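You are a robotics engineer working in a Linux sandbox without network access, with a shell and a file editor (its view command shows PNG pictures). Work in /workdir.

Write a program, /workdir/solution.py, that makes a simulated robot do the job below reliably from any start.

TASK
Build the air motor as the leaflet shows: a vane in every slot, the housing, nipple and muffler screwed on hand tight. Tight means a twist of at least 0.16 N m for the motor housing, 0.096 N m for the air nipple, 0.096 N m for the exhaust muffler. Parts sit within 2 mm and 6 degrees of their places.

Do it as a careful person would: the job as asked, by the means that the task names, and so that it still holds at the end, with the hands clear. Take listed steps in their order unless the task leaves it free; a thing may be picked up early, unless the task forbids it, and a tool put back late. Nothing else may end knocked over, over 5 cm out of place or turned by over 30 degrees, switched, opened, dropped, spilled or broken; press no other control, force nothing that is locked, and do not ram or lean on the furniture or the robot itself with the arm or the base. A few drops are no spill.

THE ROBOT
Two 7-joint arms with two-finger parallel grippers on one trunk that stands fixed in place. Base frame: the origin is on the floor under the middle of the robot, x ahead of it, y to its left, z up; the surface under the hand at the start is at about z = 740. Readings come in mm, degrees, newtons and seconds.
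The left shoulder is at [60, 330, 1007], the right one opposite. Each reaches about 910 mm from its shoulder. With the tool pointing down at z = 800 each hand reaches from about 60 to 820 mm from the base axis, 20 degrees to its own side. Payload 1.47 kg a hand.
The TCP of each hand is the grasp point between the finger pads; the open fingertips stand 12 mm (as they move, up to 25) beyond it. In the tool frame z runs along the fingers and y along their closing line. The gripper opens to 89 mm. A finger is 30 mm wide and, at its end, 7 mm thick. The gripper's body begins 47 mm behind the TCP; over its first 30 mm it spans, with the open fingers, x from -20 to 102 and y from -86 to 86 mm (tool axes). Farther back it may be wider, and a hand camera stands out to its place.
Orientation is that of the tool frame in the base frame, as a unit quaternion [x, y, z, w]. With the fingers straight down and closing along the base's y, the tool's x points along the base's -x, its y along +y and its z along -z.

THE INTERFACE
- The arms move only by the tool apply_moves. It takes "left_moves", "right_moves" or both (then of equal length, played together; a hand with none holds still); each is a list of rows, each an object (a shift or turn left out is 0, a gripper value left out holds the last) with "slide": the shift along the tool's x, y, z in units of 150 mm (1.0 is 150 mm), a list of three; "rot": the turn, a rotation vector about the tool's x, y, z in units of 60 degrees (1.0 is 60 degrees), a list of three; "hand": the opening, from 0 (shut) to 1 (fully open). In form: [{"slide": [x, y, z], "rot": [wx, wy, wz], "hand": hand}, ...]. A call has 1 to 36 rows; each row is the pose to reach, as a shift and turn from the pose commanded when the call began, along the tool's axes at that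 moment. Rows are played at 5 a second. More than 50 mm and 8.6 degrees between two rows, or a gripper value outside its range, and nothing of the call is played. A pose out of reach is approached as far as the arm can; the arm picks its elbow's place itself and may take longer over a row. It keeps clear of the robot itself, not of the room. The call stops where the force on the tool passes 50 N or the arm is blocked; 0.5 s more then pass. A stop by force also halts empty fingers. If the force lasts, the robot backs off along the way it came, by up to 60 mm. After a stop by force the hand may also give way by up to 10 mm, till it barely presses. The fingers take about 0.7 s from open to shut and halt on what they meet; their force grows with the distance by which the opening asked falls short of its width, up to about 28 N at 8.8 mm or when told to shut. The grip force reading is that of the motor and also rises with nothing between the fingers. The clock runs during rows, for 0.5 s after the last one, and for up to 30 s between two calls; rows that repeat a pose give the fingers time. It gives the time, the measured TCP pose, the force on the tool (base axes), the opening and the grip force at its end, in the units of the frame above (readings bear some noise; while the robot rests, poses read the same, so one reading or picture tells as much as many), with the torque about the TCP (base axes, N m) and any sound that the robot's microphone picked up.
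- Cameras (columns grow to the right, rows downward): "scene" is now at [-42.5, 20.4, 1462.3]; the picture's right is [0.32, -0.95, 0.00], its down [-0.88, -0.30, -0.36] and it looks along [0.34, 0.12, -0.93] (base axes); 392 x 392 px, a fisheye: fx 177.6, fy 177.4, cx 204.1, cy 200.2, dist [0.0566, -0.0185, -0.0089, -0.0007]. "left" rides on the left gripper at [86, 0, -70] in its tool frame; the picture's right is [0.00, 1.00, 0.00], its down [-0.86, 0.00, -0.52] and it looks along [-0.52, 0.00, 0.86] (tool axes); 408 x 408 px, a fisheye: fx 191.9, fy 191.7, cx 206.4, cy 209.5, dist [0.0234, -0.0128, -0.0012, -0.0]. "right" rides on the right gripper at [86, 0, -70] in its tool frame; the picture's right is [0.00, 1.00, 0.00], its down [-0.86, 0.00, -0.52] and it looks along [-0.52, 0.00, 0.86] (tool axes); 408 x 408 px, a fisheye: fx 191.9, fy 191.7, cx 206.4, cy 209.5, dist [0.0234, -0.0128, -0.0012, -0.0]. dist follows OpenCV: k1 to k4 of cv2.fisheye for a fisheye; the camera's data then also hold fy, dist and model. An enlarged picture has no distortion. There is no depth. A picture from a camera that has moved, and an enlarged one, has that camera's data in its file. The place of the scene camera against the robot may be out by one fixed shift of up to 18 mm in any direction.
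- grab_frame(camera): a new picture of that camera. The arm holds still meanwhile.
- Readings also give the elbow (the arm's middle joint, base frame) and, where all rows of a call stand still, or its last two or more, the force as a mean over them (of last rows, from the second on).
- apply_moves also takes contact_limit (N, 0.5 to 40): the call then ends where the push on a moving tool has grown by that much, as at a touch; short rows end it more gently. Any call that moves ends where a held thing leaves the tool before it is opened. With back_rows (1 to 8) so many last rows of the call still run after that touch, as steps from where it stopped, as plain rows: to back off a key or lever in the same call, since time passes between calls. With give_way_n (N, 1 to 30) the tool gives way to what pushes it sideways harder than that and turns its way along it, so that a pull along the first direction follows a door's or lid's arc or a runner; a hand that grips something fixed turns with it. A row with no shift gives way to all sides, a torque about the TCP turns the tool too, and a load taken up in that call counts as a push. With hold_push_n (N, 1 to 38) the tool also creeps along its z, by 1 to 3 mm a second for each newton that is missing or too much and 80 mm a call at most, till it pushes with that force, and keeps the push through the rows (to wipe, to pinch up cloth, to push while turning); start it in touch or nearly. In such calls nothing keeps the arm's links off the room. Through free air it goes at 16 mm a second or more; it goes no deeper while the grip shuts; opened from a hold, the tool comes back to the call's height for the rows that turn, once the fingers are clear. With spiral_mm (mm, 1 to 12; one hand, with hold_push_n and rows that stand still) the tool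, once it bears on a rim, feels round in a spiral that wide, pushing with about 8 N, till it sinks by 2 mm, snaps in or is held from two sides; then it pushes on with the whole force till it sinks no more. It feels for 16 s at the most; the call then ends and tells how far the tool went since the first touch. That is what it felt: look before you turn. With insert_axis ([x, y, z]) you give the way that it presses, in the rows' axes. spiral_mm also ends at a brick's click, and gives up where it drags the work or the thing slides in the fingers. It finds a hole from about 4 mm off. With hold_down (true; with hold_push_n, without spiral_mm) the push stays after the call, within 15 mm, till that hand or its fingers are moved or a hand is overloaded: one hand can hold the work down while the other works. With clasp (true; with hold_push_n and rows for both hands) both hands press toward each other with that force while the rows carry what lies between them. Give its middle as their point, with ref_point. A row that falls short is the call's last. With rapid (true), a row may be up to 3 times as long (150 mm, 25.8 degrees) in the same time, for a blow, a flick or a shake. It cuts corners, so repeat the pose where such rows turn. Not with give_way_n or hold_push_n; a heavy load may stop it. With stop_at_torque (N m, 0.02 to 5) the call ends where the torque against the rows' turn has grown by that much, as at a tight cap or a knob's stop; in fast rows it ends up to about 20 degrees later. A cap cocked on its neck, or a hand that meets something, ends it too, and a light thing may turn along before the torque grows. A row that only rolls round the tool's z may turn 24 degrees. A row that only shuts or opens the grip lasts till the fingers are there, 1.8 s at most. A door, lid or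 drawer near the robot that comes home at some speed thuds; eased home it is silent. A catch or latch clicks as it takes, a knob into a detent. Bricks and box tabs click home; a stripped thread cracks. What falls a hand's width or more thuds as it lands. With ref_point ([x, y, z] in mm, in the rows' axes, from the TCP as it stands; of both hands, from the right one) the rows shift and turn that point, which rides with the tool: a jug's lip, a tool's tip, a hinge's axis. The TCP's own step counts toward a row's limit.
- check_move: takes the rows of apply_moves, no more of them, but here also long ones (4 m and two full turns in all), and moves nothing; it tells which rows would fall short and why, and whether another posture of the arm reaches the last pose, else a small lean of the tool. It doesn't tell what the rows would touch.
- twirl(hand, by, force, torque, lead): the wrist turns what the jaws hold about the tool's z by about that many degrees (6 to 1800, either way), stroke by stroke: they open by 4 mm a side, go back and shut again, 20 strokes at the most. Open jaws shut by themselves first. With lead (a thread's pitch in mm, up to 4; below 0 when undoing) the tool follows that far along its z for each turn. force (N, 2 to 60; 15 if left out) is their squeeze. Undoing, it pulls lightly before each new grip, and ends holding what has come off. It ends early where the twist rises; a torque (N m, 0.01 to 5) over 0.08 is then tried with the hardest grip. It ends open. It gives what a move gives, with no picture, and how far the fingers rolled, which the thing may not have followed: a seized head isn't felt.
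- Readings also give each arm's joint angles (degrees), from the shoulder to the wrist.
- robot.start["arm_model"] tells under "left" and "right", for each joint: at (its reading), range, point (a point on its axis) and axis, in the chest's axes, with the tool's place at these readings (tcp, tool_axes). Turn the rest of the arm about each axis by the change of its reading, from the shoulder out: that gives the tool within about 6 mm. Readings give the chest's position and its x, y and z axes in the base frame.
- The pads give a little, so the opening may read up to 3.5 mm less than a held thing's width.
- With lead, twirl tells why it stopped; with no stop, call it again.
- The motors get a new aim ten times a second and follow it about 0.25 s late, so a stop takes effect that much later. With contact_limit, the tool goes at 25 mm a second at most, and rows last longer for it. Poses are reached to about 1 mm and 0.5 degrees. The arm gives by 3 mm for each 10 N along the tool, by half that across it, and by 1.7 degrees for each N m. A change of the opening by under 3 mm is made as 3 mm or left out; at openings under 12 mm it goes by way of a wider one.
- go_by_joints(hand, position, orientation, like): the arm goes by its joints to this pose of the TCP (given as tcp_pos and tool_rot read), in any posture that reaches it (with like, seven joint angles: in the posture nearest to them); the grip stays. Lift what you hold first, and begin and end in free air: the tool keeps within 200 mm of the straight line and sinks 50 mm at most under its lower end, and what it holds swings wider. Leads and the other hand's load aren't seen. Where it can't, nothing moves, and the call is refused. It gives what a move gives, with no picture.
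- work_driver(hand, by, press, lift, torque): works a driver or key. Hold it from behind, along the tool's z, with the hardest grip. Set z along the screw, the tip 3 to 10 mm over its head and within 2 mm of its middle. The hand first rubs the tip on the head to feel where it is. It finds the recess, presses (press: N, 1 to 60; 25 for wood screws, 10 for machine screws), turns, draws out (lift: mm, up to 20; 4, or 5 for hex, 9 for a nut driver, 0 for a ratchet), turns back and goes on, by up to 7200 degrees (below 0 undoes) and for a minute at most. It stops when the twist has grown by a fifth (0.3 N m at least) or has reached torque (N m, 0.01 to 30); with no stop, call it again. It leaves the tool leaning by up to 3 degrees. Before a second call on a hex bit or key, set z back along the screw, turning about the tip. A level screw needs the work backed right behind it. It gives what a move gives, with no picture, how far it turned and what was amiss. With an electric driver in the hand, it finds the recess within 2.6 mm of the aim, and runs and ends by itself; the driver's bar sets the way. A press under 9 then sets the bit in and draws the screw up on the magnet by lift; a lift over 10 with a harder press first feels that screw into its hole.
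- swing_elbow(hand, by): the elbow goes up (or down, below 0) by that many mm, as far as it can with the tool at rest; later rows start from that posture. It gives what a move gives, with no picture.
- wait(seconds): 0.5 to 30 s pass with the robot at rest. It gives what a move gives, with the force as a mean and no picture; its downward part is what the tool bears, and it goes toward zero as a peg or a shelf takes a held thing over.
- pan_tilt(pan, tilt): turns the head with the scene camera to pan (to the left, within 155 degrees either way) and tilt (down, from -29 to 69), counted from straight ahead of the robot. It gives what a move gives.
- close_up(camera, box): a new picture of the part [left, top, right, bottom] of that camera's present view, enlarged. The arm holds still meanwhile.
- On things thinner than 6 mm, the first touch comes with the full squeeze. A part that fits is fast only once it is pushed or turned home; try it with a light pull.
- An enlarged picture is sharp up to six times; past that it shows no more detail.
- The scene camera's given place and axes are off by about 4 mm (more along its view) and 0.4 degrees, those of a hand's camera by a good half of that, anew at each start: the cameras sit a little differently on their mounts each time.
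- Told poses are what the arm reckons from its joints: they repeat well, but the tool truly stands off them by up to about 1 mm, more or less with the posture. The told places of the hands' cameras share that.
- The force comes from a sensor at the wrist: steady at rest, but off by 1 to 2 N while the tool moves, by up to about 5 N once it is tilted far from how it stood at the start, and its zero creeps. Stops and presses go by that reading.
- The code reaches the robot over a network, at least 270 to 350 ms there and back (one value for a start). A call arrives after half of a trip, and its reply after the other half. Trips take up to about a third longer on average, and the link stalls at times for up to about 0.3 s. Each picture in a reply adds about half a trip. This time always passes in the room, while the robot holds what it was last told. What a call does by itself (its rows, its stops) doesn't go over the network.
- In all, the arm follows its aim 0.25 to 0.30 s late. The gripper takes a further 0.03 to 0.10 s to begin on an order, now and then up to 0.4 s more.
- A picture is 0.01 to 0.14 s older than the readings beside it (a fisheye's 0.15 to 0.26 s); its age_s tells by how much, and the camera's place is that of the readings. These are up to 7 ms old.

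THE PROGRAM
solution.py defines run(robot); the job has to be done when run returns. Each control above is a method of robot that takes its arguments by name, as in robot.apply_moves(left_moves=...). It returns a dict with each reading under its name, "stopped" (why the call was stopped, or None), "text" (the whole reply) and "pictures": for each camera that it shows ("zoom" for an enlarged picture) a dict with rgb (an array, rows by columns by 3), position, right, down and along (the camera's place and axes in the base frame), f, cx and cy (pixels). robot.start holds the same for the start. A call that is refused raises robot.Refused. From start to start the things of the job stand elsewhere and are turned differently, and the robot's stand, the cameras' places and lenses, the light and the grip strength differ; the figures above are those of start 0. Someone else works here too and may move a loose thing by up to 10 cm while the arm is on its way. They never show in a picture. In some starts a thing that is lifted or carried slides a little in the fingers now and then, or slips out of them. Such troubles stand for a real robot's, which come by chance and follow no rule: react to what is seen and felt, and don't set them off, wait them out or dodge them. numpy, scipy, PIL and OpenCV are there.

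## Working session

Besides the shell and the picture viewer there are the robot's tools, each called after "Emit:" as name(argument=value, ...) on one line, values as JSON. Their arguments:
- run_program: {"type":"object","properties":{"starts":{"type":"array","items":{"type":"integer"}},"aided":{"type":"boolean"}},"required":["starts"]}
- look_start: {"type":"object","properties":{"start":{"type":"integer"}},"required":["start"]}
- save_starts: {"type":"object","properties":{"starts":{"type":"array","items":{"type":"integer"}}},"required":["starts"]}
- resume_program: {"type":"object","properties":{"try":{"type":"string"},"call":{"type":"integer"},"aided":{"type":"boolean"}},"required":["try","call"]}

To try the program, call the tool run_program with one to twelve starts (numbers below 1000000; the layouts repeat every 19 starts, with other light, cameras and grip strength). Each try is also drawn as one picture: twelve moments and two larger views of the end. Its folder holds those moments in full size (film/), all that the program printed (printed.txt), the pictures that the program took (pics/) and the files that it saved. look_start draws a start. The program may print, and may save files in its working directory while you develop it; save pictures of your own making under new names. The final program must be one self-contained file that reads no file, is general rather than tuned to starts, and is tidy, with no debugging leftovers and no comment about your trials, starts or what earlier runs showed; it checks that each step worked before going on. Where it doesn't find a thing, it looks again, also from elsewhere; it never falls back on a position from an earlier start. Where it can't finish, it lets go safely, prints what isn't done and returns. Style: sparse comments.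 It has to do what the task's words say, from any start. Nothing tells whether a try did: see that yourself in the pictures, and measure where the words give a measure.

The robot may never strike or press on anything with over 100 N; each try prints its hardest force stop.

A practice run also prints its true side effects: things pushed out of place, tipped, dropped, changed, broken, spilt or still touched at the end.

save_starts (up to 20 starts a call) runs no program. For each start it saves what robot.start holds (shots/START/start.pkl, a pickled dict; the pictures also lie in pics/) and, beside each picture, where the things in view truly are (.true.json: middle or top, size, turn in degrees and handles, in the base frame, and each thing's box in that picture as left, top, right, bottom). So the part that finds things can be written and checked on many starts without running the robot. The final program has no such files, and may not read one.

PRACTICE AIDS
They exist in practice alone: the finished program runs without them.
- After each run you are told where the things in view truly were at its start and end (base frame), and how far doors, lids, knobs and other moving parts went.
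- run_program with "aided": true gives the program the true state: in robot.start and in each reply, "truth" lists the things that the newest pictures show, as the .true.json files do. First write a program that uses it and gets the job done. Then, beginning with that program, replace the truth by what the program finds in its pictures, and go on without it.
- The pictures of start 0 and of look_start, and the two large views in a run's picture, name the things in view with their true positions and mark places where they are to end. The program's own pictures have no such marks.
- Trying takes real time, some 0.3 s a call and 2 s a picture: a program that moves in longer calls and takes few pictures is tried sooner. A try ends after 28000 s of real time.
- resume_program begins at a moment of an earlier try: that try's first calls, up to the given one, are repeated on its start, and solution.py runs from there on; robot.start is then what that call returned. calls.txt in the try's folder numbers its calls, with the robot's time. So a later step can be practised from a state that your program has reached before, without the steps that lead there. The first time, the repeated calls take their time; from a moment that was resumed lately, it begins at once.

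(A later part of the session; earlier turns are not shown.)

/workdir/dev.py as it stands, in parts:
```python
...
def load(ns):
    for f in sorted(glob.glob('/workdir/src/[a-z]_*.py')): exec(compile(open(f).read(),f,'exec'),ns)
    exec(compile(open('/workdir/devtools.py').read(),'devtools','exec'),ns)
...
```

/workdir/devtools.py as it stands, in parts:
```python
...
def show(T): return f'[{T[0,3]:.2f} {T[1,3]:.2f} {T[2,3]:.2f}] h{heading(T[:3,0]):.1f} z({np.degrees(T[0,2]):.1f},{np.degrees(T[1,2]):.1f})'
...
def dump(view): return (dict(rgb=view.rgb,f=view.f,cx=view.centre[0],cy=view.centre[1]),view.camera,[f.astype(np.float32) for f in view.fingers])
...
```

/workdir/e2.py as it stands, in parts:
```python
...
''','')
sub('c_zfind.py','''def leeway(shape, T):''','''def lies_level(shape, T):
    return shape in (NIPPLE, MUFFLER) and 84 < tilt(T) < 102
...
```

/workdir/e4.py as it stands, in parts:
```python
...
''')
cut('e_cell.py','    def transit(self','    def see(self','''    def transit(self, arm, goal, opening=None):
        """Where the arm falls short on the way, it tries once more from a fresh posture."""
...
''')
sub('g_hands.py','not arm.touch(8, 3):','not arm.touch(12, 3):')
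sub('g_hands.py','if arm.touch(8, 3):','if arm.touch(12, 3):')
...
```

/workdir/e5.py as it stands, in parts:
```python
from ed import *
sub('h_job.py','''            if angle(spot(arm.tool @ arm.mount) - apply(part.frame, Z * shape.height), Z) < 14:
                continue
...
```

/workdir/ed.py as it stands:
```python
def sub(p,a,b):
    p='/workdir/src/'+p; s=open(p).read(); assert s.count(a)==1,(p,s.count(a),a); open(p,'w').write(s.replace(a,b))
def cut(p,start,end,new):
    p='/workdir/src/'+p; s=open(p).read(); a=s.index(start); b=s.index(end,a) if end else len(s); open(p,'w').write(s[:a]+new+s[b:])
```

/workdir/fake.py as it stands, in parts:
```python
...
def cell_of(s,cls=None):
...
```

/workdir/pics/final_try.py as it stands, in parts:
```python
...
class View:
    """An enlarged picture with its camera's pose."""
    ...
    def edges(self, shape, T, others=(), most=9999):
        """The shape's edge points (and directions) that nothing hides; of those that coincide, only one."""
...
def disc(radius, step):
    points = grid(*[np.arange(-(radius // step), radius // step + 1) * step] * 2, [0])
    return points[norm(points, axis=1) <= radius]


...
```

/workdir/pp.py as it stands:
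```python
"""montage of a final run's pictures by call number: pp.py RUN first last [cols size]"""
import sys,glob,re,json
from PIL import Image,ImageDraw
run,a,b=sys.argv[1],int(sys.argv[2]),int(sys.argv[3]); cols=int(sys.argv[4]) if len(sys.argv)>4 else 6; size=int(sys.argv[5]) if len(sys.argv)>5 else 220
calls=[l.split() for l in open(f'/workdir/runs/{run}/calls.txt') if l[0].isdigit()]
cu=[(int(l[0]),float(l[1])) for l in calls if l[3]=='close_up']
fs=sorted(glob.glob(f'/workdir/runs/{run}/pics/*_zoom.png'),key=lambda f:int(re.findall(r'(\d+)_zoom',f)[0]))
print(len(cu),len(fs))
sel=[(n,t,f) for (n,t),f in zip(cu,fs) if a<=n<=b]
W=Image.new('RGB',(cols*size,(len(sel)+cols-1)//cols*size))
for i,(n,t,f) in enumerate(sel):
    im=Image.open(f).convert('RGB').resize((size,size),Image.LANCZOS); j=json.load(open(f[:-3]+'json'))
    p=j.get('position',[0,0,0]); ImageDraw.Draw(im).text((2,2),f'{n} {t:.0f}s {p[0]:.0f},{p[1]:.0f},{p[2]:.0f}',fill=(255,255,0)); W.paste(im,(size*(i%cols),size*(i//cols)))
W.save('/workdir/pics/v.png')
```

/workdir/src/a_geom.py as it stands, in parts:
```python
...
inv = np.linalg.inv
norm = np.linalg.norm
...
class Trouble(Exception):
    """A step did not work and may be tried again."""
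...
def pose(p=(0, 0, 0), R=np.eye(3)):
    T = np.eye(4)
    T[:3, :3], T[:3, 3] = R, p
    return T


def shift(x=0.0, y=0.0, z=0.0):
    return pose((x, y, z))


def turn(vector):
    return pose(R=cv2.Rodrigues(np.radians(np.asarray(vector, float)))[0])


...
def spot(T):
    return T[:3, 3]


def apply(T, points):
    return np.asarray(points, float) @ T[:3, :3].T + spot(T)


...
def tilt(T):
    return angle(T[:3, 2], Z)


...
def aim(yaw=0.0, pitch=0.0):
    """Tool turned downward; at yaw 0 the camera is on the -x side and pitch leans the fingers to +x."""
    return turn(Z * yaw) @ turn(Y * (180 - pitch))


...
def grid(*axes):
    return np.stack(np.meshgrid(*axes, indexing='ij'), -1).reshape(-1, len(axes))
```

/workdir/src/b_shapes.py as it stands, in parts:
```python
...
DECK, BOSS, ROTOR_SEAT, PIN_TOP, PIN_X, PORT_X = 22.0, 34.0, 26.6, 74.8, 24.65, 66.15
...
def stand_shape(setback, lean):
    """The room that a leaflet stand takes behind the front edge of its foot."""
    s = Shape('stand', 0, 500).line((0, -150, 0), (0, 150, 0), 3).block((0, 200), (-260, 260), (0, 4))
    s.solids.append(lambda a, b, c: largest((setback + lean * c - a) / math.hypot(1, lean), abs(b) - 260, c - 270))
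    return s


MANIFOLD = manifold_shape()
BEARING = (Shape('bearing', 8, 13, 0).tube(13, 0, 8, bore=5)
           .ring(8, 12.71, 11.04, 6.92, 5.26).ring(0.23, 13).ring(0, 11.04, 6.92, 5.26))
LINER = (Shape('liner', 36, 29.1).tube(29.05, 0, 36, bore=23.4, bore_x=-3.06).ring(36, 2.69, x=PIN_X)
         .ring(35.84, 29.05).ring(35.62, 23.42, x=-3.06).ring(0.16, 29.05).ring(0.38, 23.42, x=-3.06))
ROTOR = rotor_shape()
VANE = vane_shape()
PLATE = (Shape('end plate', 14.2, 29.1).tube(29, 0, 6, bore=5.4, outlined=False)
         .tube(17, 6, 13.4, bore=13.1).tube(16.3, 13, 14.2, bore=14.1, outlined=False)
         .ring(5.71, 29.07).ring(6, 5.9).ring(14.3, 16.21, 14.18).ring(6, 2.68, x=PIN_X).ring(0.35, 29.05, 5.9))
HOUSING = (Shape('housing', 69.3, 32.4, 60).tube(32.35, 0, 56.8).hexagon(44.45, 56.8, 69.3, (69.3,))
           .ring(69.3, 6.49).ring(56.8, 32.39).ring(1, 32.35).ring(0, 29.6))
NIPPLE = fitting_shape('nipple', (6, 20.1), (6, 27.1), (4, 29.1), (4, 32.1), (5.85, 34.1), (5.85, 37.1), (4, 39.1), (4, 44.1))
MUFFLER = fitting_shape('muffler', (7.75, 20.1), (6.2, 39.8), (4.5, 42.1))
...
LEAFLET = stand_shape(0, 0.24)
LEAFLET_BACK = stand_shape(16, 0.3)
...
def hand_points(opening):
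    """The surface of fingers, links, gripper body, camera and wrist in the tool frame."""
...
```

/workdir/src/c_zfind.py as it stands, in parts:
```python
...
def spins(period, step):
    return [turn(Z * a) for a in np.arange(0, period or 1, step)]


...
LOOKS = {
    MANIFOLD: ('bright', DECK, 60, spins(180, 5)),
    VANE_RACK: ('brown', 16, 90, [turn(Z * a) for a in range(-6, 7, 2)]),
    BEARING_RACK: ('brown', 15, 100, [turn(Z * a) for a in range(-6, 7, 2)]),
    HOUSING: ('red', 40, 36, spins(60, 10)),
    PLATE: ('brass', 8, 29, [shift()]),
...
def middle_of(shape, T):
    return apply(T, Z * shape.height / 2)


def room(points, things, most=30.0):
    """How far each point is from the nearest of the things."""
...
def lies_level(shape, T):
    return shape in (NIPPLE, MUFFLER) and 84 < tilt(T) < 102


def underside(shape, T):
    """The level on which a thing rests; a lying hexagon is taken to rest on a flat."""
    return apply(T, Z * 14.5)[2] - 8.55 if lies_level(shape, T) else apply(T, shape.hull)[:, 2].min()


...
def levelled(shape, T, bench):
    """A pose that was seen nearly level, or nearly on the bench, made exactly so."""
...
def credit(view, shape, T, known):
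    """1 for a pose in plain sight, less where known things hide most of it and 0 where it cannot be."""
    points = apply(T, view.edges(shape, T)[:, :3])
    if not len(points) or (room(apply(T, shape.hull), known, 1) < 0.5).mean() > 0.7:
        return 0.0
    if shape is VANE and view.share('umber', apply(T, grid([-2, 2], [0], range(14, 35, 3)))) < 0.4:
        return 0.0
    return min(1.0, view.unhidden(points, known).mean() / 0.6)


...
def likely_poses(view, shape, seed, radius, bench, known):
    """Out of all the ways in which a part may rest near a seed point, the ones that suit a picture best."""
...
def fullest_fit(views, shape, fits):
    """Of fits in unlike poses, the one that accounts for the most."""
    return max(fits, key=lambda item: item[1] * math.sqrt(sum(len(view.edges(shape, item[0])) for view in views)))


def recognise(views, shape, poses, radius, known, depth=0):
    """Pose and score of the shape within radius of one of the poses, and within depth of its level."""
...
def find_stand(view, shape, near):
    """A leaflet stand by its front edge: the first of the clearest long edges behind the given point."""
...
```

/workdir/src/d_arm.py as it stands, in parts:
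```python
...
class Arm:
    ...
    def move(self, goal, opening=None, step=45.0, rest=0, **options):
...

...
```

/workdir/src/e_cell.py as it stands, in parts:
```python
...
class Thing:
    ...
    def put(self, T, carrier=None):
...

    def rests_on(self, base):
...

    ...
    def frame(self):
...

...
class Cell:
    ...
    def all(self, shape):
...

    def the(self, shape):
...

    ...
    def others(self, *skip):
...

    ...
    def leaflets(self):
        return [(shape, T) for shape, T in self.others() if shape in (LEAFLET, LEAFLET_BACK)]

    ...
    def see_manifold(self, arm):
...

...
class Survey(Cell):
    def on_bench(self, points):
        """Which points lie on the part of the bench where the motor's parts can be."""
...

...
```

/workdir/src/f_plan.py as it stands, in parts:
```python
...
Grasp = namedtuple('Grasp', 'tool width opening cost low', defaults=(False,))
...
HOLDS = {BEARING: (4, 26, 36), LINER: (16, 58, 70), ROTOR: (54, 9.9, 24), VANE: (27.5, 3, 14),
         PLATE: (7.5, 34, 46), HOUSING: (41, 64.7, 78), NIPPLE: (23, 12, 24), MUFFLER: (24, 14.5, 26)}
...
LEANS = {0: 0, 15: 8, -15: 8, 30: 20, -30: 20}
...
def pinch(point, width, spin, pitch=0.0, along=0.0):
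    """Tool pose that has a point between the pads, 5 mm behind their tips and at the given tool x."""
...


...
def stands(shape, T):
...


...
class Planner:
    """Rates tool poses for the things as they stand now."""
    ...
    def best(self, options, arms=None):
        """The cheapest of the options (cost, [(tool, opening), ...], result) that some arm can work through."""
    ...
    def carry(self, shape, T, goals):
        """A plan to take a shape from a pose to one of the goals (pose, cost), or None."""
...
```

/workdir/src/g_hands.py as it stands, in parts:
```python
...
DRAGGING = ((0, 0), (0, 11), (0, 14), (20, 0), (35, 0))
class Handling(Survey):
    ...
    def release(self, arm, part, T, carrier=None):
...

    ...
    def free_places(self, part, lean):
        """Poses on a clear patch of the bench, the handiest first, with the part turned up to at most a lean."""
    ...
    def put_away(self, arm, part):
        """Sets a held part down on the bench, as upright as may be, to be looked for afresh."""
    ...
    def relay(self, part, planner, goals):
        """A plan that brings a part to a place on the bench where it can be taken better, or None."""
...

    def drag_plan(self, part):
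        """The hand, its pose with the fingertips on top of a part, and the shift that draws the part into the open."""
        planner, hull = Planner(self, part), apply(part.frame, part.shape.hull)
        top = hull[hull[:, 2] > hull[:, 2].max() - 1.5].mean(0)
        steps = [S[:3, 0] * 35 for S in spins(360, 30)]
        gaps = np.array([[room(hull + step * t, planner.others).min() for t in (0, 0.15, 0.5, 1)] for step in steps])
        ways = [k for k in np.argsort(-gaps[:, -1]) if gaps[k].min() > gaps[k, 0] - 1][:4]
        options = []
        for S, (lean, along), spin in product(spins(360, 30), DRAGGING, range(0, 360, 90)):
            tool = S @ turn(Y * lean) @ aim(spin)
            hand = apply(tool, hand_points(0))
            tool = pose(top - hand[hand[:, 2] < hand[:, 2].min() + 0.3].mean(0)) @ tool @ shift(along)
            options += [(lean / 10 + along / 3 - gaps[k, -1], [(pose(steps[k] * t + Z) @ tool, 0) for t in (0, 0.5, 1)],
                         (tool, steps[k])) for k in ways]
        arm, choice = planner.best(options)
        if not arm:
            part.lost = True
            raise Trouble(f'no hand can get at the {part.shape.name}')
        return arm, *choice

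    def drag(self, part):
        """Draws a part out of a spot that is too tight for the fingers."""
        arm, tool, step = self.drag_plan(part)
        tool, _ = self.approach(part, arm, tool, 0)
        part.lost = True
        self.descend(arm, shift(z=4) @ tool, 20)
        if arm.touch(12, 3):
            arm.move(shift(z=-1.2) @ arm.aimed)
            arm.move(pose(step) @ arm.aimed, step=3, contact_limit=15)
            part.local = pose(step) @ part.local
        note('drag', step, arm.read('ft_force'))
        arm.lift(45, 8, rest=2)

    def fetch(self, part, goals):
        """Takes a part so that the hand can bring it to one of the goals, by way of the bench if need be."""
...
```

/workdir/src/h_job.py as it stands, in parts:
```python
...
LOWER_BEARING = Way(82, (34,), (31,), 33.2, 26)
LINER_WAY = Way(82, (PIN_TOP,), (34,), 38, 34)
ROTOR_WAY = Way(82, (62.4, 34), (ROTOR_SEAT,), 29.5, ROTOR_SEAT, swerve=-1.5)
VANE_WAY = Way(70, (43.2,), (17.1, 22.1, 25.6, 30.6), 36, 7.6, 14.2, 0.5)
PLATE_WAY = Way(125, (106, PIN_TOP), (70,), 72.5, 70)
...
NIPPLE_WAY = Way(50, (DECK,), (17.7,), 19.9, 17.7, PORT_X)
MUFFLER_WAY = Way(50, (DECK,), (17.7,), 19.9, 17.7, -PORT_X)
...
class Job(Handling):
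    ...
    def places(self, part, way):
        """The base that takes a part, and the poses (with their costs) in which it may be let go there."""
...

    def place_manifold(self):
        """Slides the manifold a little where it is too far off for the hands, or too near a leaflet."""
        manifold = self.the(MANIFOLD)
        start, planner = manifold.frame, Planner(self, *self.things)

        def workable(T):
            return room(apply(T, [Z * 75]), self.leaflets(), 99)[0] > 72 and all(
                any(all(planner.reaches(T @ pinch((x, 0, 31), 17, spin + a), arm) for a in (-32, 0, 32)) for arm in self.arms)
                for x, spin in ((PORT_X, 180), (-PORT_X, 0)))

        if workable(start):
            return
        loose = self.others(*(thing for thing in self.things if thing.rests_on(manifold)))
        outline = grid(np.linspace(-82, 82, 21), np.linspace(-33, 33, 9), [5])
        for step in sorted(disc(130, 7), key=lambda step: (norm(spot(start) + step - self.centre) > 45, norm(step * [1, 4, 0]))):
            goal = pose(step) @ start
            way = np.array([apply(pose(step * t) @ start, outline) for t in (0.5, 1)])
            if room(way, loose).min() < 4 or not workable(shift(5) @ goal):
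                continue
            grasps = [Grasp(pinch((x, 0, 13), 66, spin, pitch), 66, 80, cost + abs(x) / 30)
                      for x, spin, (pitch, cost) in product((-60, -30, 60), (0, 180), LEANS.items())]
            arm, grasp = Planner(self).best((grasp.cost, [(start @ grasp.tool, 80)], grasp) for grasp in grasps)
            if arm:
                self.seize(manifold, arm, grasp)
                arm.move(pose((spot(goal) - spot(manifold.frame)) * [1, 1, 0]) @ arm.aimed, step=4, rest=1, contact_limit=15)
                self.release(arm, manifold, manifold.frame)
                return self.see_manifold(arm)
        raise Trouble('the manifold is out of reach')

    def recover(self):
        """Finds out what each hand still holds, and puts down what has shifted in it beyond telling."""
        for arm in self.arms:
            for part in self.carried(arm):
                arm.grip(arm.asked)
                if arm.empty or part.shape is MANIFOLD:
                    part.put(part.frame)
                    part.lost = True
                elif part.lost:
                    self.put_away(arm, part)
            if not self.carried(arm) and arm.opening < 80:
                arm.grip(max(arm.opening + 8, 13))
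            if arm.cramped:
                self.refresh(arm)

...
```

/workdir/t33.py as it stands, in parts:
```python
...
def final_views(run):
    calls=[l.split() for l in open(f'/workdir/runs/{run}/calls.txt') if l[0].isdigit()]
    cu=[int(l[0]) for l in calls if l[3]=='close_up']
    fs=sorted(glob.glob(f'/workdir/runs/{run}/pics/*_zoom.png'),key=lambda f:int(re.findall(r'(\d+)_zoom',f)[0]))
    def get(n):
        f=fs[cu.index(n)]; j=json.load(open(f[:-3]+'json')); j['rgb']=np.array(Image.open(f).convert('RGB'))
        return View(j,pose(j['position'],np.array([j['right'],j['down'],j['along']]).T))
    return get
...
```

```bash
cd /workdir && cat src/b_shapes.py; sed -n 1,83p src/a_geom.py
```

```text
# ---------------------------------------------------------------- shapes

def largest(*values):
    return reduce(np.maximum, values)


class Shape:
    """A thing in its own frame: solids for sight lines and clearance, edges for finding it in pictures."""

    def __init__(self, name, height=0.0, radius=0.0, period=360):
        self.name, self.height, self.radius, self.period = name, height, radius, period
        self.solids, self.flanks, self.edges = [], [], []

    def tube(self, r, z0, z1, bore=-99, x=0.0, bore_x=0.0, outlined=True):
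        self.solids.append(lambda a, b, c: largest(np.hypot(a - x, b) - r, bore - np.hypot(a - bore_x, b), z0 - c, c - z1))
        if outlined:
            self.flanks.append((x, r, z0, r, z1))
        return self

    def lathe(self, *profile):
        radii, levels = zip(*profile)
        self.solids.append(lambda a, b, c: largest(np.hypot(a, b) - np.interp(c, levels, radii), levels[0] - c, c - levels[-1]))
        self.flanks += [(0, *low, *high) for low, high in zip(profile, profile[1:])]
        for k, (r, z) in enumerate(profile):
            if r > min(radii) or k in (0, len(profile) - 1):
                self.ring(z, r)
        return self

    def block(self, xs, ys, zs):
        self.solids.append(lambda a, b, c: largest(xs[0] - a, a - xs[1], ys[0] - b, b - ys[1], zs[0] - c, c - zs[1]))
        return self

    def hexagon(self, across, z0, z1, levels):
        self.solids.append(lambda a, b, c: largest(np.maximum(abs(b), abs(a) * 0.866 + abs(b) * 0.5) - across / 2,
                                                   z0 - c, c - z1))
        corners = [turn(Z * 60 * k)[:3, 0] * across / math.sqrt(3) for k in range(7)]
        for a, b in zip(corners, corners[1:]):
            for z in levels:
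                self.line(a + Z * z, b + Z * z)
            self.line(a + Z * z0, a + Z * z1)
        return self

    def ring(self, z, *radii, x=0.0):
        for r in radii:
            a = np.linspace(0, 2 * np.pi, int(14 + 3 * r), endpoint=False)
            self.edges.append(np.c_[x + r * np.cos(a), r * np.sin(a), z + 0 * a, -np.sin(a), np.cos(a), 0 * a])
        return self

    def line(self, a, b, step=1.3):
        self.edges.append(line(a, b, step))
        return self

    @cached_property
    def hull(self):
        return np.vstack(self.edges)[:, :3]

    def distance(self, points):
        return reduce(np.minimum, [solid(*np.moveaxis(points, -1, 0)) for solid in self.solids])

    def outline(self, eye):
        """Points and directions of all edges, with the flanks of round solids as seen from eye."""
        rows = list(self.edges)
        for x, r0, z0, r1, z1 in self.flanks:
            d = eye - X * x
            lean = (r0 + (r1 - r0) * (d[2] - z0) / (z1 - z0)) / (norm(d[:2]) + 1e-6)
            for side in (-1, 1) if abs(lean) < 0.9 else ():
                out = turn(Z * (heading(d) + side * math.degrees(math.acos(lean))))[:3, 0]
                rows.append(line(X * x + out * r0 + Z * z0, X * x + out * r1 + Z * z1, 0.7 + r0 / 15))
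        return np.vstack(rows)


def line(a, b, step):
    a, b = np.array(a, float), np.array(b, float)
    n = max(1, int(norm(b - a) / step))
    along = (np.arange(n)[:, None] + 1) / (n + 1)
    return np.c_[a + along * (b - a), np.tile(unit(b - a), (n, 1))]


# Heights above the manifold's foot; its x axis points to the dowel pin and the red IN port.
DECK, BOSS, ROTOR_SEAT, PIN_TOP, PIN_X, PORT_X = 22.0, 34.0, 26.6, 74.8, 24.65, 66.15


def manifold_shape():
    s = Shape('manifold', BOSS, 86).block((-82, 82), (-33, 33), (0, DECK))
    s.tube(29, DECK, BOSS, bore=13.1, outlined=False).tube(1.9, BOSS, PIN_TOP, x=PIN_X)
    s.ring(BOSS - 0.35, 28.62, 14.2)
    for k in (-1, 1):
        s.ring(DECK, 13.15, 7.9, x=k * PORT_X)
        s.line((-77, k * 32.85, DECK), (77, k * 32.85, DECK), 2.5).line((k * 81.9, -28, DECK), (k * 81.9, 28, DECK), 2.5)
    return s


def rotor_shape():
    s = Shape('rotor', 79.5, 20, 60).tube(5, 0, 7.6, outlined=False).tube(20, 7.6, 43.1).tube(4.9, 43.1, 78.3)
    s.ring(79.5, 3.6).ring(7.8, 19.95).ring(0, 4.2)
    for k in range(6):
        T = turn(Z * 60 * k)
        s.line(*apply(T, [(9, -1.85, 43.05), (9, 1.85, 43.05)]), 0.9)
        for y in (-1.85, 1.85):
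            s.line(*apply(T, [(9, y, 43.05), (19.6, y, 43.05)]), 1.0).line(*apply(T, [(19.9, y, 8), (19.9, y, 43)]), 1.6)
        a = np.radians(np.linspace(10, 50, 8) + 60 * k)
        s.edges.append(np.c_[19.93 * np.cos(a), 19.93 * np.sin(a), 43.05 + 0 * a, -np.sin(a), np.cos(a), 0 * a])
    return s


def vane_shape():
    s = Shape('vane', 35.6, 5.2, 180).block((-5, 5), (-1.5, 1.5), (0, 35.6))
    for k, z in product((-1, 1), (0, 35.6)):
        s.line((-5, 1.5 * k, z), (5, 1.5 * k, z), 0.9).line((5 * k, -1.5, z), (5 * k, 1.5, z), 0.5)
    for x, y in product((-5, 5), (-1.5, 1.5)):
        s.line((x, y, 0), (x, y, 35.6))
    return s


def fitting_shape(name, *top):
    s = Shape(name, top[-1][1], 10, 60).lathe((5.1, 0), (6.2, 1.2), (6.2, 8.8)).lathe(*top)
    return s.hexagon(17.05, 8.8, 20.1, (9.67, 19.35))


def rack_shape(long, wide, high):
    s = Shape('rack', high, long + 5, 180).block((-wide, wide), (-long, long), (0, high))
    for k in (-1, 1):
        s.line((k * wide, -long, high), (k * wide, long, high), 4).line((-wide, k * long, high), (wide, k * long, high))
    return s


def stand_shape(setback, lean):
    """The room that a leaflet stand takes behind the front edge of its foot."""
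    s = Shape('stand', 0, 500).line((0, -150, 0), (0, 150, 0), 3).block((0, 200), (-260, 260), (0, 4))
    s.solids.append(lambda a, b, c: largest((setback + lean * c - a) / math.hypot(1, lean), abs(b) - 260, c - 270))
    return s


MANIFOLD = manifold_shape()
BEARING = (Shape('bearing', 8, 13, 0).tube(13, 0, 8, bore=5)
           .ring(8, 12.71, 11.04, 6.92, 5.26).ring(0.23, 13).ring(0, 11.04, 6.92, 5.26))
LINER = (Shape('liner', 36, 29.1).tube(29.05, 0, 36, bore=23.4, bore_x=-3.06).ring(36, 2.69, x=PIN_X)
         .ring(35.84, 29.05).ring(35.62, 23.42, x=-3.06).ring(0.16, 29.05).ring(0.38, 23.42, x=-3.06))
ROTOR = rotor_shape()
VANE = vane_shape()
PLATE = (Shape('end plate', 14.2, 29.1).tube(29, 0, 6, bore=5.4, outlined=False)
         .tube(17, 6, 13.4, bore=13.1).tube(16.3, 13, 14.2, bore=14.1, outlined=False)
         .ring(5.71, 29.07).ring(6, 5.9).ring(14.3, 16.21, 14.18).ring(6, 2.68, x=PIN_X).ring(0.35, 29.05, 5.9))
HOUSING = (Shape('housing', 69.3, 32.4, 60).tube(32.35, 0, 56.8).hexagon(44.45, 56.8, 69.3, (69.3,))
           .ring(69.3, 6.49).ring(56.8, 32.39).ring(1, 32.35).ring(0, 29.6))
NIPPLE = fitting_shape('nipple', (6, 20.1), (6, 27.1), (4, 29.1), (4, 32.1), (5.85, 34.1), (5.85, 37.1), (4, 39.1), (4, 44.1))
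MUFFLER = fitting_shape('muffler', (7.75, 20.1), (6.2, 39.8), (4.5, 42.1))
VANE_RACK = rack_shape(115, 19.7, 16.5)
BEARING_RACK = rack_shape(135.3, 28.1, 15)
RACK_PLACES = {VANE_RACK: [(VANE, shift(y=y, z=3.9)) for y in range(-90, 91, 36)],
               BEARING_RACK: [(BEARING, shift(y=y, z=24)) for y in (42.5, -13.5)]}
LEAFLET = stand_shape(0, 0.24)
LEAFLET_BACK = stand_shape(16, 0.3)


def tip(opening):
    """How far the fingertips stand beyond the TCP."""
    return math.sqrt(55 ** 2 - (opening / 2 - 9.03) ** 2) - 29.84


def open_fingers_shape():
    s = Shape('fingers')
    for k in (-1, 1):
        s.line((-13.5, 44.06 * k, -16), (-13.5, 44.06 * k, 6)).line((-9, 44.06 * k, 10), (9, 44.06 * k, 10))
        s.line((17.5, 50.44 * k, -6), (17.5, 50.44 * k, 5)).line((9.5, 57.3 * k, -17), (9.5, 57.3 * k, -5))
        s.line((16.2, 46.2 * k, 9.35), (16.2, 49.9 * k, 9.35), 0.4)
    return s


OPEN_FINGERS = open_fingers_shape()


@lru_cache(maxsize=None)
def fingers_shape(opening):
    s, h, end = Shape('fingers', 0, 110), opening / 2, tip(opening)
    s.solids.append(lambda a, b, c: largest(np.hypot(np.maximum(abs(a) - 14, 0), np.maximum(c - end + 3, 0)) - 3,
                                            h - abs(b), abs(b) - h - 6))
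    s.solids.append(lambda a, b, c: largest(abs(a) - 9.5, h + 5 - abs(b), abs(b) - h - 13, c - end + 8))
    return s


@lru_cache(maxsize=None)
def hand_points(opening):
    """The surface of fingers, links, gripper body, camera and wrist in the tool frame."""
    h, end, span = opening / 2, tip(opening), np.linspace
    corner = [(k * (13.9 + 2.6 * math.cos(a)), end - 2.6 + 2.6 * math.sin(a)) for k in (-1, 1) for a in span(0, np.pi / 2, 5)]
    plate = np.r_[corner, grid(span(-9, 9, 7), [end]), grid(span(-16.5, 16.5, 11), end - span(5, 38, 11))]
    side = np.vstack([np.insert(plate, 1, y, 1) for y in (h, h + 6)]
                     + [grid(span(-9.5, 9.5, 5), [h + 13], end - span(8, 40, 9)),
                        grid(span(-18, 18, 4), span(h, h + 20, 4), [end - 40]),
                        grid(span(-18, 18, 4), span(8, 57 + 0.33 * opening, 9), [-24, -38])])
    a = span(0, 2 * np.pi, 24, endpoint=False)
    wrist = [np.c_[48 * np.cos(a), 48 * np.sin(a), z + 0 * a] for z in span(-110, -290, 8)]
    return np.vstack([side, side * [1, -1, 1], grid(span(-21, 21, 5), span(-55, 55, 11), [-47, -75, -100]),
                      grid(span(30, 103, 7), span(-25, 25, 5), [-47, -75, -100]), *wrist])
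"""Builds the air motor with two arms, guided by edge models of the parts in the hand cameras."""
import math
from collections import Counter, namedtuple
from contextlib import suppress
from functools import cached_property, lru_cache, reduce
from itertools import chain, product

import cv2
import numpy as np
from scipy.spatial.transform import Rotation

inv = np.linalg.inv
norm = np.linalg.norm
X, Y, Z = np.eye(3)


class Trouble(Exception):
    """A step did not work and may be tried again."""


class Impasse(Trouble):
    """There is no use in trying again."""


# ---------------------------------------------------------------- poses (4 x 4, mm and degrees)

def pose(p=(0, 0, 0), R=np.eye(3)):
    T = np.eye(4)
    T[:3, :3], T[:3, 3] = R, p
    return T


def shift(x=0.0, y=0.0, z=0.0):
    return pose((x, y, z))


def turn(vector):
    return pose(R=cv2.Rodrigues(np.radians(np.asarray(vector, float)))[0])


def turn_of(T):
    return Rotation.from_matrix(T[:3, :3]).as_rotvec(degrees=True)


def spot(T):
    return T[:3, 3]


def apply(T, points):
    return np.asarray(points, float) @ T[:3, :3].T + spot(T)


def unit(v):
    return v / (norm(v, axis=-1, keepdims=True) + 1e-12)


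def angle(a, b):
    return math.degrees(math.acos(np.clip(unit(a) @ unit(b), -1, 1)))


def heading(v):
    return math.degrees(math.atan2(v[1], v[0]))


def tilt(T):
    return angle(T[:3, 2], Z)


def wrap(degrees, period=360):
    return (degrees + period / 2) % period - period / 2


def aim(yaw=0.0, pitch=0.0):
    """Tool turned downward; at yaw 0 the camera is on the -x side and pitch leans the fingers to +x."""
    return turn(Z * yaw) @ turn(Y * (180 - pitch))


def yaw_of(tool):
    return heading(tool[:3, 1]) - 90


def grid(*axes):
    return np.stack(np.meshgrid(*axes, indexing='ij'), -1).reshape(-1, len(axes))
```

```bash
cd /workdir && cat > t37.py <<'E'
from t33 import *
get=final_views('052_start101')
M=shift(570,30,740)@turn(Z*90); known=[(MANIFOLD,M)]
for shape in (LINER,ROTOR):
    under=lambda p:[shift(*p[:2],740)@T for T in LOOKS[shape][3]]
    v=get(32); T,s=recognise([v],shape,under(np.array([575,30,740])),22,known); print(shape.name,32,s,show(T))
    V=[get(n) for n in (36,40,44)]
    T,s=recognise(V,shape,under(middle_of(shape,T)),14+shape.radius/5,known,12); print(shape.name,'inspect',s,show(T),(room(apply(T,shape.hull),known,1)<0.5).mean(),room(apply(T,shape.hull),known).min())
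E
python3 t37.py; python3 pp.py 052_start103 400 540 8 190; grep -c . runs/052_start103/calls.txt
```

```text
liner 32 0.4208798660066083 [566.27 31.52 739.98] h90.4 z(0.0,-0.0)
liner inspect 0.43472659972038263 [568.77 30.16 739.15] h88.7 z(0.7,-0.4) 0.2423469387755102 0.16868982803623567
rotor 32 0.20087444700698376 [564.58 44.40 741.98] h7.9 z(-13.9,-21.5)
rotor inspect 0.17579437125401778 [551.51 26.62 729.20] h-112.8 z(-12.6,23.2) 0.3932980599647266 -10.967401528022037
180 180
601
```

View /workdir/pics/v.png

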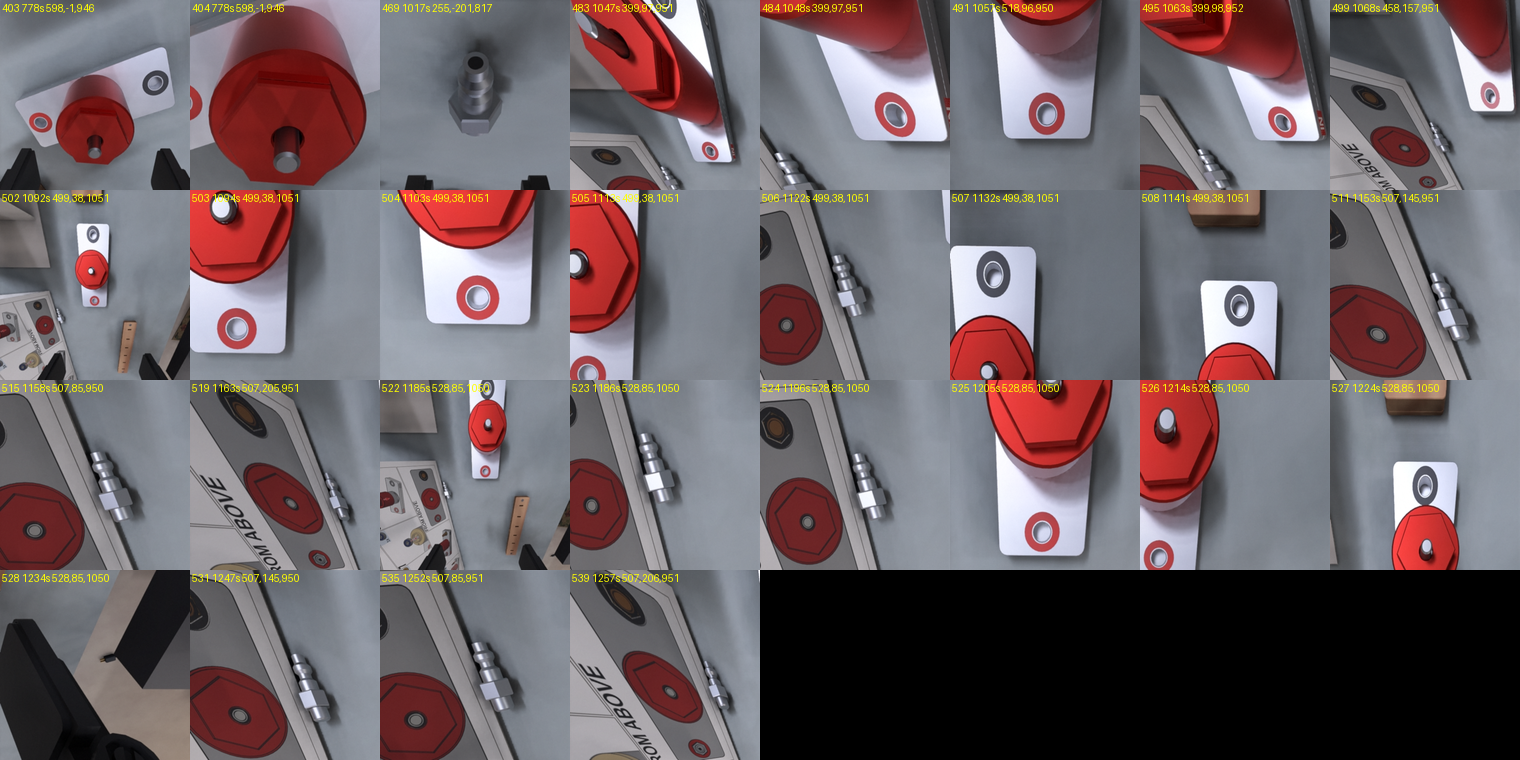

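```bash
cd /workdir && python3 - <<'E'
from ed import *
sub('c_zfind.py',"""    points = apply(T, view.edges(shape, T)[:, :3])
    if not len(points) or (room(apply(T, shape.hull), known, 1) < 0.5).mean() > 0.7:
""","""    points = apply(T, view.edges(shape, T)[:, :3])
    body = apply(T, shape.hull * [1, 1, 0.7] + Z * 0.15 * shape.height)
    if not len(points) or (room(body, known, 1) < 0.5).mean() > 0.7:
""")
E
python3 t37.py; cat t18.py | head -12; cat > t38.py <<'E'
from fake import *
import t33,time
get0=t33.final_views('052_start103')
def get(n):
    v=get0(n); return View(dict(rgb=v.rgb,f=v.f,cx=v.centre[0],cy=v.centre[1]),v.camera)
c=cell_of(8,Job); centre=np.array([520,30,740.])
calls=[int(l.split()[0]) for l in open('runs/052_start103/calls.txt') if l[0].isdigit() and 'close_up' in l]
print(calls[:12])
s,T=find_stand(get(calls[3]),LEAFLET,centre+Y*240+X*50); print(s,show(T)); c.things[1].put(T)
m=c.the(MANIFOLD)
c.things=[t for t in c.things if t.shape not in(LINER,ROTOR,VANE,PLATE,BEARING)]
c.the(HOUSING).put(m.frame@shift(z=22.6),m); n=c.the(NIPPLE)
V=[get(k) for k in(511,515,519)]; known=c.others(n); mid=np.array([629,144,748.])
T,s=fullest_fit(V,NIPPLE,[recognise(V,NIPPLE,likely_poses(v,NIPPLE,mid,16,740,known),4,known,4) for v in V])
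print(s,show(T),tilt(T),middle_of(NIPPLE,T),apply(inv(c.things[1].frame),middle_of(NIPPLE,T)))
n.put(levelled(NIPPLE,T,740))
pickle.dump([(t.shape.name,t.frame) for t in c.things],open('/tmp/c103.pkl','wb'))
t=time.time()
try: print(c.drag_plan(n))
except Trouble as e: print(e)
print(time.time()-t)
E
python3 t38.py
```

```text
liner 32 0.0 [575.00 30.00 740.00] h0.0 z(0.0,0.0)
liner inspect 0.0 [575.00 30.00 740.00] h0.0 z(0.0,0.0) 0.461734693877551 -0.5906800086818564
rotor 32 0.20087444700698376 [564.58 44.40 741.98] h7.9 z(-13.9,-21.5)
rotor inspect 0.17579437125401778 [551.51 26.62 729.20] h-112.8 z(-12.6,23.2) 0.3932980599647266 -10.967401528022037
import dev; dev.load(globals())
import glob
def views(name,kinds,runs='029_*'):
    N={v.name:v for v in (MANIFOLD,BEARING,LINER,ROTOR,VANE,PLATE,HOUSING,NIPPLE,MUFFLER)}
    for f in sorted(glob.glob(f'runs/{runs}/views.pkl')):
        for n,kind,nm,d,before,T,others,arms in pickle.load(open(f,'rb')):
            if nm==name and kind in kinds:
                v=View(d[0],d[1],d[2]); o=[(N[a],S) for a,S in others if a in N]
                o+=[(fingers_shape(round(op)),t) for t,op in arms]
                yield f,n,kind,v,before,T,o
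if __name__=='__main__':
    G=[]
[8, 9, 10, 12, 15, 16, 17, 19, 20, 21, 22, 23]
0.9746813308792605 [616.00 270.00 740.00] h5.5 z(0.0,0.0)
0.6012070022830506 [622.54 166.15 746.87] h12.1 z(11.8,-55.2) 99.84300858288393 [627.09 144.91 743.1 ] [  -0.96 -125.58    3.1 ]
no hand can get at the nipple
0.2198638916015625
```

```bash
cd /workdir && sed -n '/^465 /,/^485 /p' runs/052_start103/calls.txt | tr '\n' ';'; cat >> t38.py <<'E'
st=c.things[1]; base=st.frame
for d in (0,3,6,8,10,12):
    st.put(base@shift(d)); n.lost=False
    print(d,room(apply(n.frame,NIPPLE.hull),[(LEAFLET,st.frame)]).min().round(1),end=' ')
    try: arm,tool,step=c.drag_plan(n); print(arm.side,show(tool),step)
    except Trouble as e: print(e)
E
python3 t38.py | tail -6
```

```text
465 1007.2 s go_by_joints;466 1008.5 s apply_moves;467 1014.2 s apply_moves;468 1016.4 s apply_moves;469 1016.8 s close_up;470 1018.3 s apply_moves;471 1020.8 s apply_moves;472 1022.1 s apply_moves;473 1023.8 s apply_moves;474 1031.5 s apply_moves;475 1033.2 s apply_moves;476 1034.6 s apply_moves;477 1035.8 s apply_moves;478 1040.2 s apply_moves;479 1041.7 s apply_moves;480 1043.0 s apply_moves;481 1045.0 s apply_moves;482 1046.5 s apply_moves;483 1046.9 s close_up;484 1047.7 s close_up;485 1049.3 s apply_moves;0 -6.4 no hand can get at the nipple
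3 -3.5 no hand can get at the nipple
6 -0.6 right [615.88 154.96 780.56] h90.0 z(32.9,-0.0) [-35.   0.   0.]
8 1.4 right [615.88 154.96 780.56] h90.0 z(32.9,-0.0) [-35.   0.   0.]
10 2.7 right [615.88 154.96 780.56] h90.0 z(32.9,-0.0) [-35.   0.   0.]
12 3.8 left [617.10 159.49 780.56] h-120.0 z(28.5,-16.4) [-30.31  17.5    0.  ]
```

```bash
cd /workdir && python3 - <<'E'
from ed import *
sub('g_hands.py',"""        planner, hull = Planner(self, part), apply(part.frame, part.shape.hull)
""","""        planner, hull = Planner(self, part), apply(part.frame, part.shape.hull)
        # The stands are entered with a margin, which a part that lies against one shows to be free.
        planner.others = [(shape, T @ shift(np.clip(1.5 - room(hull, [(shape, T)]).min(), 0, 12) * (shape in STANDS)))
                          for shape, T in planner.others]
""")
sub('b_shapes.py',"""LEAFLET_BACK = stand_shape(16, 0.3)
""","""LEAFLET_BACK = stand_shape(16, 0.3)
STANDS = (LEAFLET, LEAFLET_BACK)
""")
sub('e_cell.py',"if shape in (LEAFLET, LEAFLET_BACK)]","if shape in STANDS]")
E
cat > t39.py <<'E'
"""Monte Carlo: parts that slide up against something; is there a plan?"""
from fake import *
import sys,time
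seed=int(sys.argv[1]); rng=np.random.default_rng(seed); t0=time.time(); stat=Counter()
def rest(shape):
    y=turn(Z*rng.uniform(0,360))
    if shape is VANE: T=y@turn(X*90)
    elif shape is NIPPLE: T=y@turn(X*90)
    elif shape is MUFFLER: T=y@turn(X*96)
    elif shape is ROTOR: T=y@turn(X*90)
    elif shape is PLATE: T=y@turn(X*rng.choice([0,180]))
    elif shape is LINER: T=y@turn(X*rng.choice([0,90]))
    else: T=y
    return shift(*-middle_of(shape,T)[:2],740-underside(shape,T))@T
WAYS={VANE:VANE_WAY,NIPPLE:NIPPLE_WAY,MUFFLER:MUFFLER_WAY,ROTOR:ROTOR_WAY,PLATE:PLATE_WAY,LINER:LINER_WAY,BEARING:LOWER_BEARING}
ORDER=[BEARING,LINER,ROTOR,VANE,PLATE,HOUSING,NIPPLE,MUFFLER]; SEAT={BEARING:26,LINER:34,ROTOR:26.6,PLATE:70,HOUSING:22.6,NIPPLE:13.8}
fails=[]
while time.time()-t0<float(sys.argv[2]):
    s=int(rng.integers(19)); c=cell_of(s,Job); m=c.the(MANIFOLD)
    if s in(0,3,4,6,13): m.put(shift({0:-21,3:-42,4:-14,6:-14,13:-21}[s])@m.frame)
    shape=[VANE,VANE,VANE,NIPPLE,MUFFLER,ROTOR,PLATE,LINER,BEARING,BEARING][rng.integers(10)]
    for sh in ORDER[:ORDER.index(shape)]:
        if sh in SEAT: c.the(sh).put(m.frame@shift(PORT_X*(sh is NIPPLE),0,SEAT[sh]),m)
    part=c.the(shape); R=rest(shape); true=[(a,T@shift(8*(a in STANDS))) for a,T in c.others(part)]
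    d=turn(Z*rng.uniform(0,360))[:3,0]; p0=spot(m.frame)*[1,1,0]+np.r_[rng.normal(0,[25,50]),0]
    free=[room(apply(pose(p0+d*r)@R,shape.hull*[1,1,1])+Z*0.6,true).min()>0.1 for r in range(0,220,2)]
    if True not in free: continue
    k=free.index(True); kind='near'
    if rng.random()<0.5:
        if False not in free[k:]: continue
        k+=free[k:].index(False)-1; kind='far'
    part.put(pose(p0+d*2*k)@R)
    try: c.drag_plan(part); res='drag'
    except Trouble:
        part.lost=False; base,places=c.places(part,WAYS[shape]); goals=[(base.frame@p,x) for p,x in places]; pl=Planner(c,part)
        ready=stands(shape,part.frame) or lies_level(shape,part.frame)
        res='carry' if ready and pl.carry(shape,part.frame,goals) else 'relay' if c.relay(part,pl,goals) else 'NONE'
    stat[kind,res]+=1
    if res=='NONE':
        h=apply(part.frame,shape.hull); print(s,shape.name,kind,(part.middle-spot(m.frame)).round(),f'tilt {tilt(part.frame):.0f}',[(a.name,round(float(room(h,[(a,T)]).min()),1)) for a,T in c.others(part) if room(h,[(a,T)]).min()<25],flush=True)
        fails.append((s,shape.name,[(t.frame) for t in c.things]))
print(stat); pickle.dump(fails,open(f'/tmp/fails{seed}.pkl','wb'))
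E
export OMP_NUM_THREADS=1 OPENBLAS_NUM_THREADS=1; (python3 t39.py 1 100 > /tmp/a1 2>&1 & python3 t39.py 2 100 > /tmp/a2 2>&1; wait); cat /tmp/a1 /tmp/a2 | cut -c1-150
```

```text
11 vane far [-137.   29.    2.] tilt 90 [('housing', 0.3)]
6 vane far [-66.  30.   2.] tilt 90 [('manifold', 15.0), ('housing', 0.1)]
12 vane near [ 52. -12.   2.] tilt 90 [('manifold', 1.1), ('stand', 19.6), ('bearing', 24.7)]
Counter({('near', 'drag'): 31, ('far', 'drag'): 27, ('far', 'NONE'): 2, ('near', 'NONE'): 1})
13 nipple near [56. 16.  9.] tilt 90 [('manifold', 0.8), ('stand', 3.6), ('bearing', 22.8), ('liner', 16.9), ('housing', 7.9), ('rotor', 19.5)]
13 muffler near [54.  3.  8.] tilt 96 [('manifold', 0.9), ('stand', 5.1), ('bearing', 22.8), ('liner', 21.4), ('housing', 10.5), ('rotor', 22.1)]
9 vane near [ 51. -24.   2.] tilt 90 [('manifold', 0.2)]
18 vane far [ 98. -11.   2.] tilt 90 [('stand', -0.3), ('stand', -1.9)]
17 bearing near [47. -2.  4.] tilt 0 [('manifold', 1.0), ('stand', 24.4)]
6 vane far [-61.  20.   2.] tilt 90 [('manifold', 10.3), ('housing', 1.8)]
4 bearing near [46. 14.  4.] tilt 0 [('manifold', 0.4), ('stand', 4.5)]
9 nipple far [91.  1.  9.] tilt 90 [('stand', -2.7), ('stand', -1.7)]
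Counter({('near', 'drag'): 31, ('far', 'drag'): 20, ('near', 'NONE'): 5, ('far', 'NONE'): 3})
```

```bash
cd /workdir && python3 - <<'E'
from ed import *
cut('g_hands.py',"    def drag_plan(self, part):","    def drag(self, part):",'''    def drag_plan(self, part):
        """The hand, its pose with the fingertips on top of a part, and the shift that draws the part into the open."""
        planner, hull = Planner(self, part), apply(part.frame, part.shape.hull)
        # The stands are entered with a margin, which a part that lies against one shows to be free.
        planner.others = [(shape, T @ shift(np.clip(1.5 - room(hull, [(shape, T)]).min(), 0, 12) * (shape in STANDS)))
                          for shape, T in planner.others]
        steps = [S[:3, 0] * 35 for S in spins(360, 30)]
        gaps = [[room(hull + step * t, planner.others).min() for t in (0, 0.15, 0.5, 1)] for step in steps]
        ways = [(step, -gap[-1] - norm(part.middle + step - self.centre) / 10)
                for step, gap in zip(steps, gaps) if min(gap) > gap[0] - 1 and self.on_bench(part.middle + step)]
        top = hull[hull[:, 2] > hull[:, 2].max() - 1.5]
        for point in [top.mean(0)] + [0.2 * top.mean(0) + 0.8 * top[(top @ step).argmax()] for step in steps]:
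            options = []
            for S, (lean, along), spin in product(spins(360, 30), DRAGGING, range(0, 360, 90)):
                tool = S @ turn(Y * lean) @ aim(spin)
                hand = apply(tool, hand_points(0))
                tool = pose(point - hand[hand[:, 2] < hand[:, 2].min() + 0.3].mean(0)) @ tool @ shift(along)
                options += [(cost + lean / 10 + abs(along) / 3, [(pose(step * t + Z) @ tool, 0) for t in (0, 0.5, 1)],
                             (tool, step)) for step, cost in ways]
            arm, choice = planner.best(options)
            if arm:
                return arm, *choice
        part.lost = True
        raise Trouble(f'no hand can get at the {part.shape.name}')

''')
E
cat > t40.py <<'E'
from fake import *
import sys,time
N={v.name:v for v in (BEARING,LINER,ROTOR,VANE,PLATE,HOUSING,NIPPLE,MUFFLER)}
for seed in sys.argv[1:]:
  for s,name,frames in pickle.load(open(f'/tmp/fails{seed}.pkl','rb')):
    c=cell_of(s,Job)
    for t,T in zip(c.things,frames): t.put(T)
    part=[t for t in c.all(N[name])][1 if 0 else 0]; t0=time.time()
    try: arm,tool,step=c.drag_plan(part); res=(arm.side,show(tool),step.round())
    except Trouble: res='NONE'
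    print(s,name,(part.middle-spot(c.the(MANIFOLD).frame)).round(),res,f'{time.time()-t0:.1f}s')
E
python3 t40.py 1 2
```

```text
11 vane [-137.   29.    2.] ('left', '[459.08 111.50 766.33] h30.0 z(-0.0,-0.0)', array([ 0., 35.,  0.])) 1.1s
6 vane [-66.  30.   2.] ('left', '[504.32 64.05 766.91] h-0.0 z(-0.0,-19.6)', array([-17.,  30.,   0.])) 1.1s
12 vane [ 52. -12.   2.] ('right', '[586.72 -38.19 765.36] h180.0 z(0.0,32.9)', array([ -0., -35.,   0.])) 1.1s
13 nipple [56. 16.  9.] ('left', '[651.67 59.23 779.61] h180.0 z(0.0,-32.9)', array([ 0., 35.,  0.])) 1.2s
13 muffler [54.  3.  8.] NONE 4.1s
9 vane [ 51. -24.   2.] ('right', '[676.69 -103.04 767.26] h-60.0 z(-0.0,0.0)', array([ -0., -35.,   0.])) 0.7s
18 vane [ 98. -11.   2.] NONE 3.2s
17 bearing [47. -2.  4.] ('right', '[675.80 -23.80 772.96] h150.0 z(9.8,17.0)', array([ -0., -35.,   0.])) 1.1s
6 vane [-61.  20.   2.] ('right', '[498.09 46.89 766.33] h180.0 z(0.0,0.0)', array([ 0., 35.,  0.])) 1.2s
4 bearing [46. 14.  4.] NONE 6.0s
9 nipple [91.  1.  9.] NONE 2.9s
```

```bash
cd /workdir && python3 - <<'E'
from ed import *
cut('h_job.py',"    def place_manifold(self):","    def recover(self):",'''    def is_workable(self, T):
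        """Whether the manifold, at a pose, is clear of the leaflets and has both its ports within reach."""
        reaches = Planner(self).reaches
        return room(apply(T, [Z * 75]), self.leaflets(), 99)[0] > 72 and all(
            any(all(reaches(T @ pinch((x, 0, 31), 17, spin + a), arm) for a in (-32, 0, 32)) for arm in self.arms)
            for x, spin in ((PORT_X, 180), (-PORT_X, 0)))

    def place_manifold(self):
        """Slides the manifold a little where the hands cannot work on it, first clearing the way if need be."""
        manifold = self.the(MANIFOLD)
        start = manifold.frame
        if self.is_workable(start):
            return
        outline = apply(start, grid(np.linspace(-82, 82, 21), np.linspace(-33, 33, 9), [5]))
        beside = [thing for thing in self.things if not thing.rests_on(manifold)]
        loose = [thing for thing in beside if thing.shape in WAYS and not thing.carrier]
        fixed = [thing for thing in beside if thing not in loose]

        def gap(step, things):
            return room(np.array([outline + step / 2, outline + step]), [(thing.shape, thing.frame) for thing in things]).min()

        steps = sorted(disc(130, 7), key=lambda step: (norm(spot(start) + step - self.centre) > 45, gap(step, loose) < 4,
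                                                       norm(step * [1, 4, 0])))
        step = next((step for step in steps if gap(step, fixed) > 4 and self.is_workable(pose(step + X * 5) @ start)), None)
        if step is None:
            return
        grasps = [Grasp(pinch((x, 0, 13), 66, spin, pitch), 66, 80, cost + abs(x) / 30)
                  for x, spin, (pitch, cost) in product((-60, -30, 60), (0, 180), LEANS.items())]
        arm, grasp = Planner(self).best((grasp.cost, [(start @ grasp.tool, 80)], grasp) for grasp in grasps)
        if arm and gap(step, loose) >= 4:
            self.seize(manifold, arm, grasp)
            arm.move(pose((spot(start) + step - spot(manifold.frame)) * [1, 1, 0]) @ arm.aimed, step=4, rest=1, contact_limit=15)
            self.release(arm, manifold, manifold.frame)
            self.see_manifold(arm)
        elif gap(step, loose) < 25:
            part = min(loose, key=lambda part: gap(step, [part]))
            self.fetch(part, [(T, k / 6) for k, T in enumerate(self.free_places(part, 180))])
            self.put_away(part.carrier, part)
            raise Trouble(f'the {part.shape.name} was in the way of the manifold')

''')
sub('h_job.py',"if thing.shape in WAYS and not thing.carrier]","if thing.shape in HOLDS and not thing.carrier]")
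E
python3 lint.py | grep -v "undefined \(note\|show\|DEV\)"; cat > t41.py <<'E'
from fake import *
import time
class Stop(Exception): pass
for s in range(19):
    c=cell_of(s,Job); t=time.time(); out=[]
    def seize(part,arm,grasp): out.append((arm.side,)); arm.move=lambda T,**k: out.append(spot(T)-spot(arm.aimed))
    c.seize=seize; c.release=lambda *a:None; c.see_manifold=lambda *a:None
    c.place_manifold()
    if out: print(s,out,f'{time.time()-t:.1f}s')
E
python3 t41.py
```

```text
unused globals ['Job']
unused methods ['build']
unknown attrs []
long lines [] lines 1974
3 [('right',), array([-28.,  -7.,   0.])] 0.6s
4 [('left',), array([-35.,   0.,   0.])] 0.3s
6 [('left',), array([-14.,   0.,   0.])] 0.3s
13 [('right',), array([-21.,   0.,   0.])] 0.3s
```

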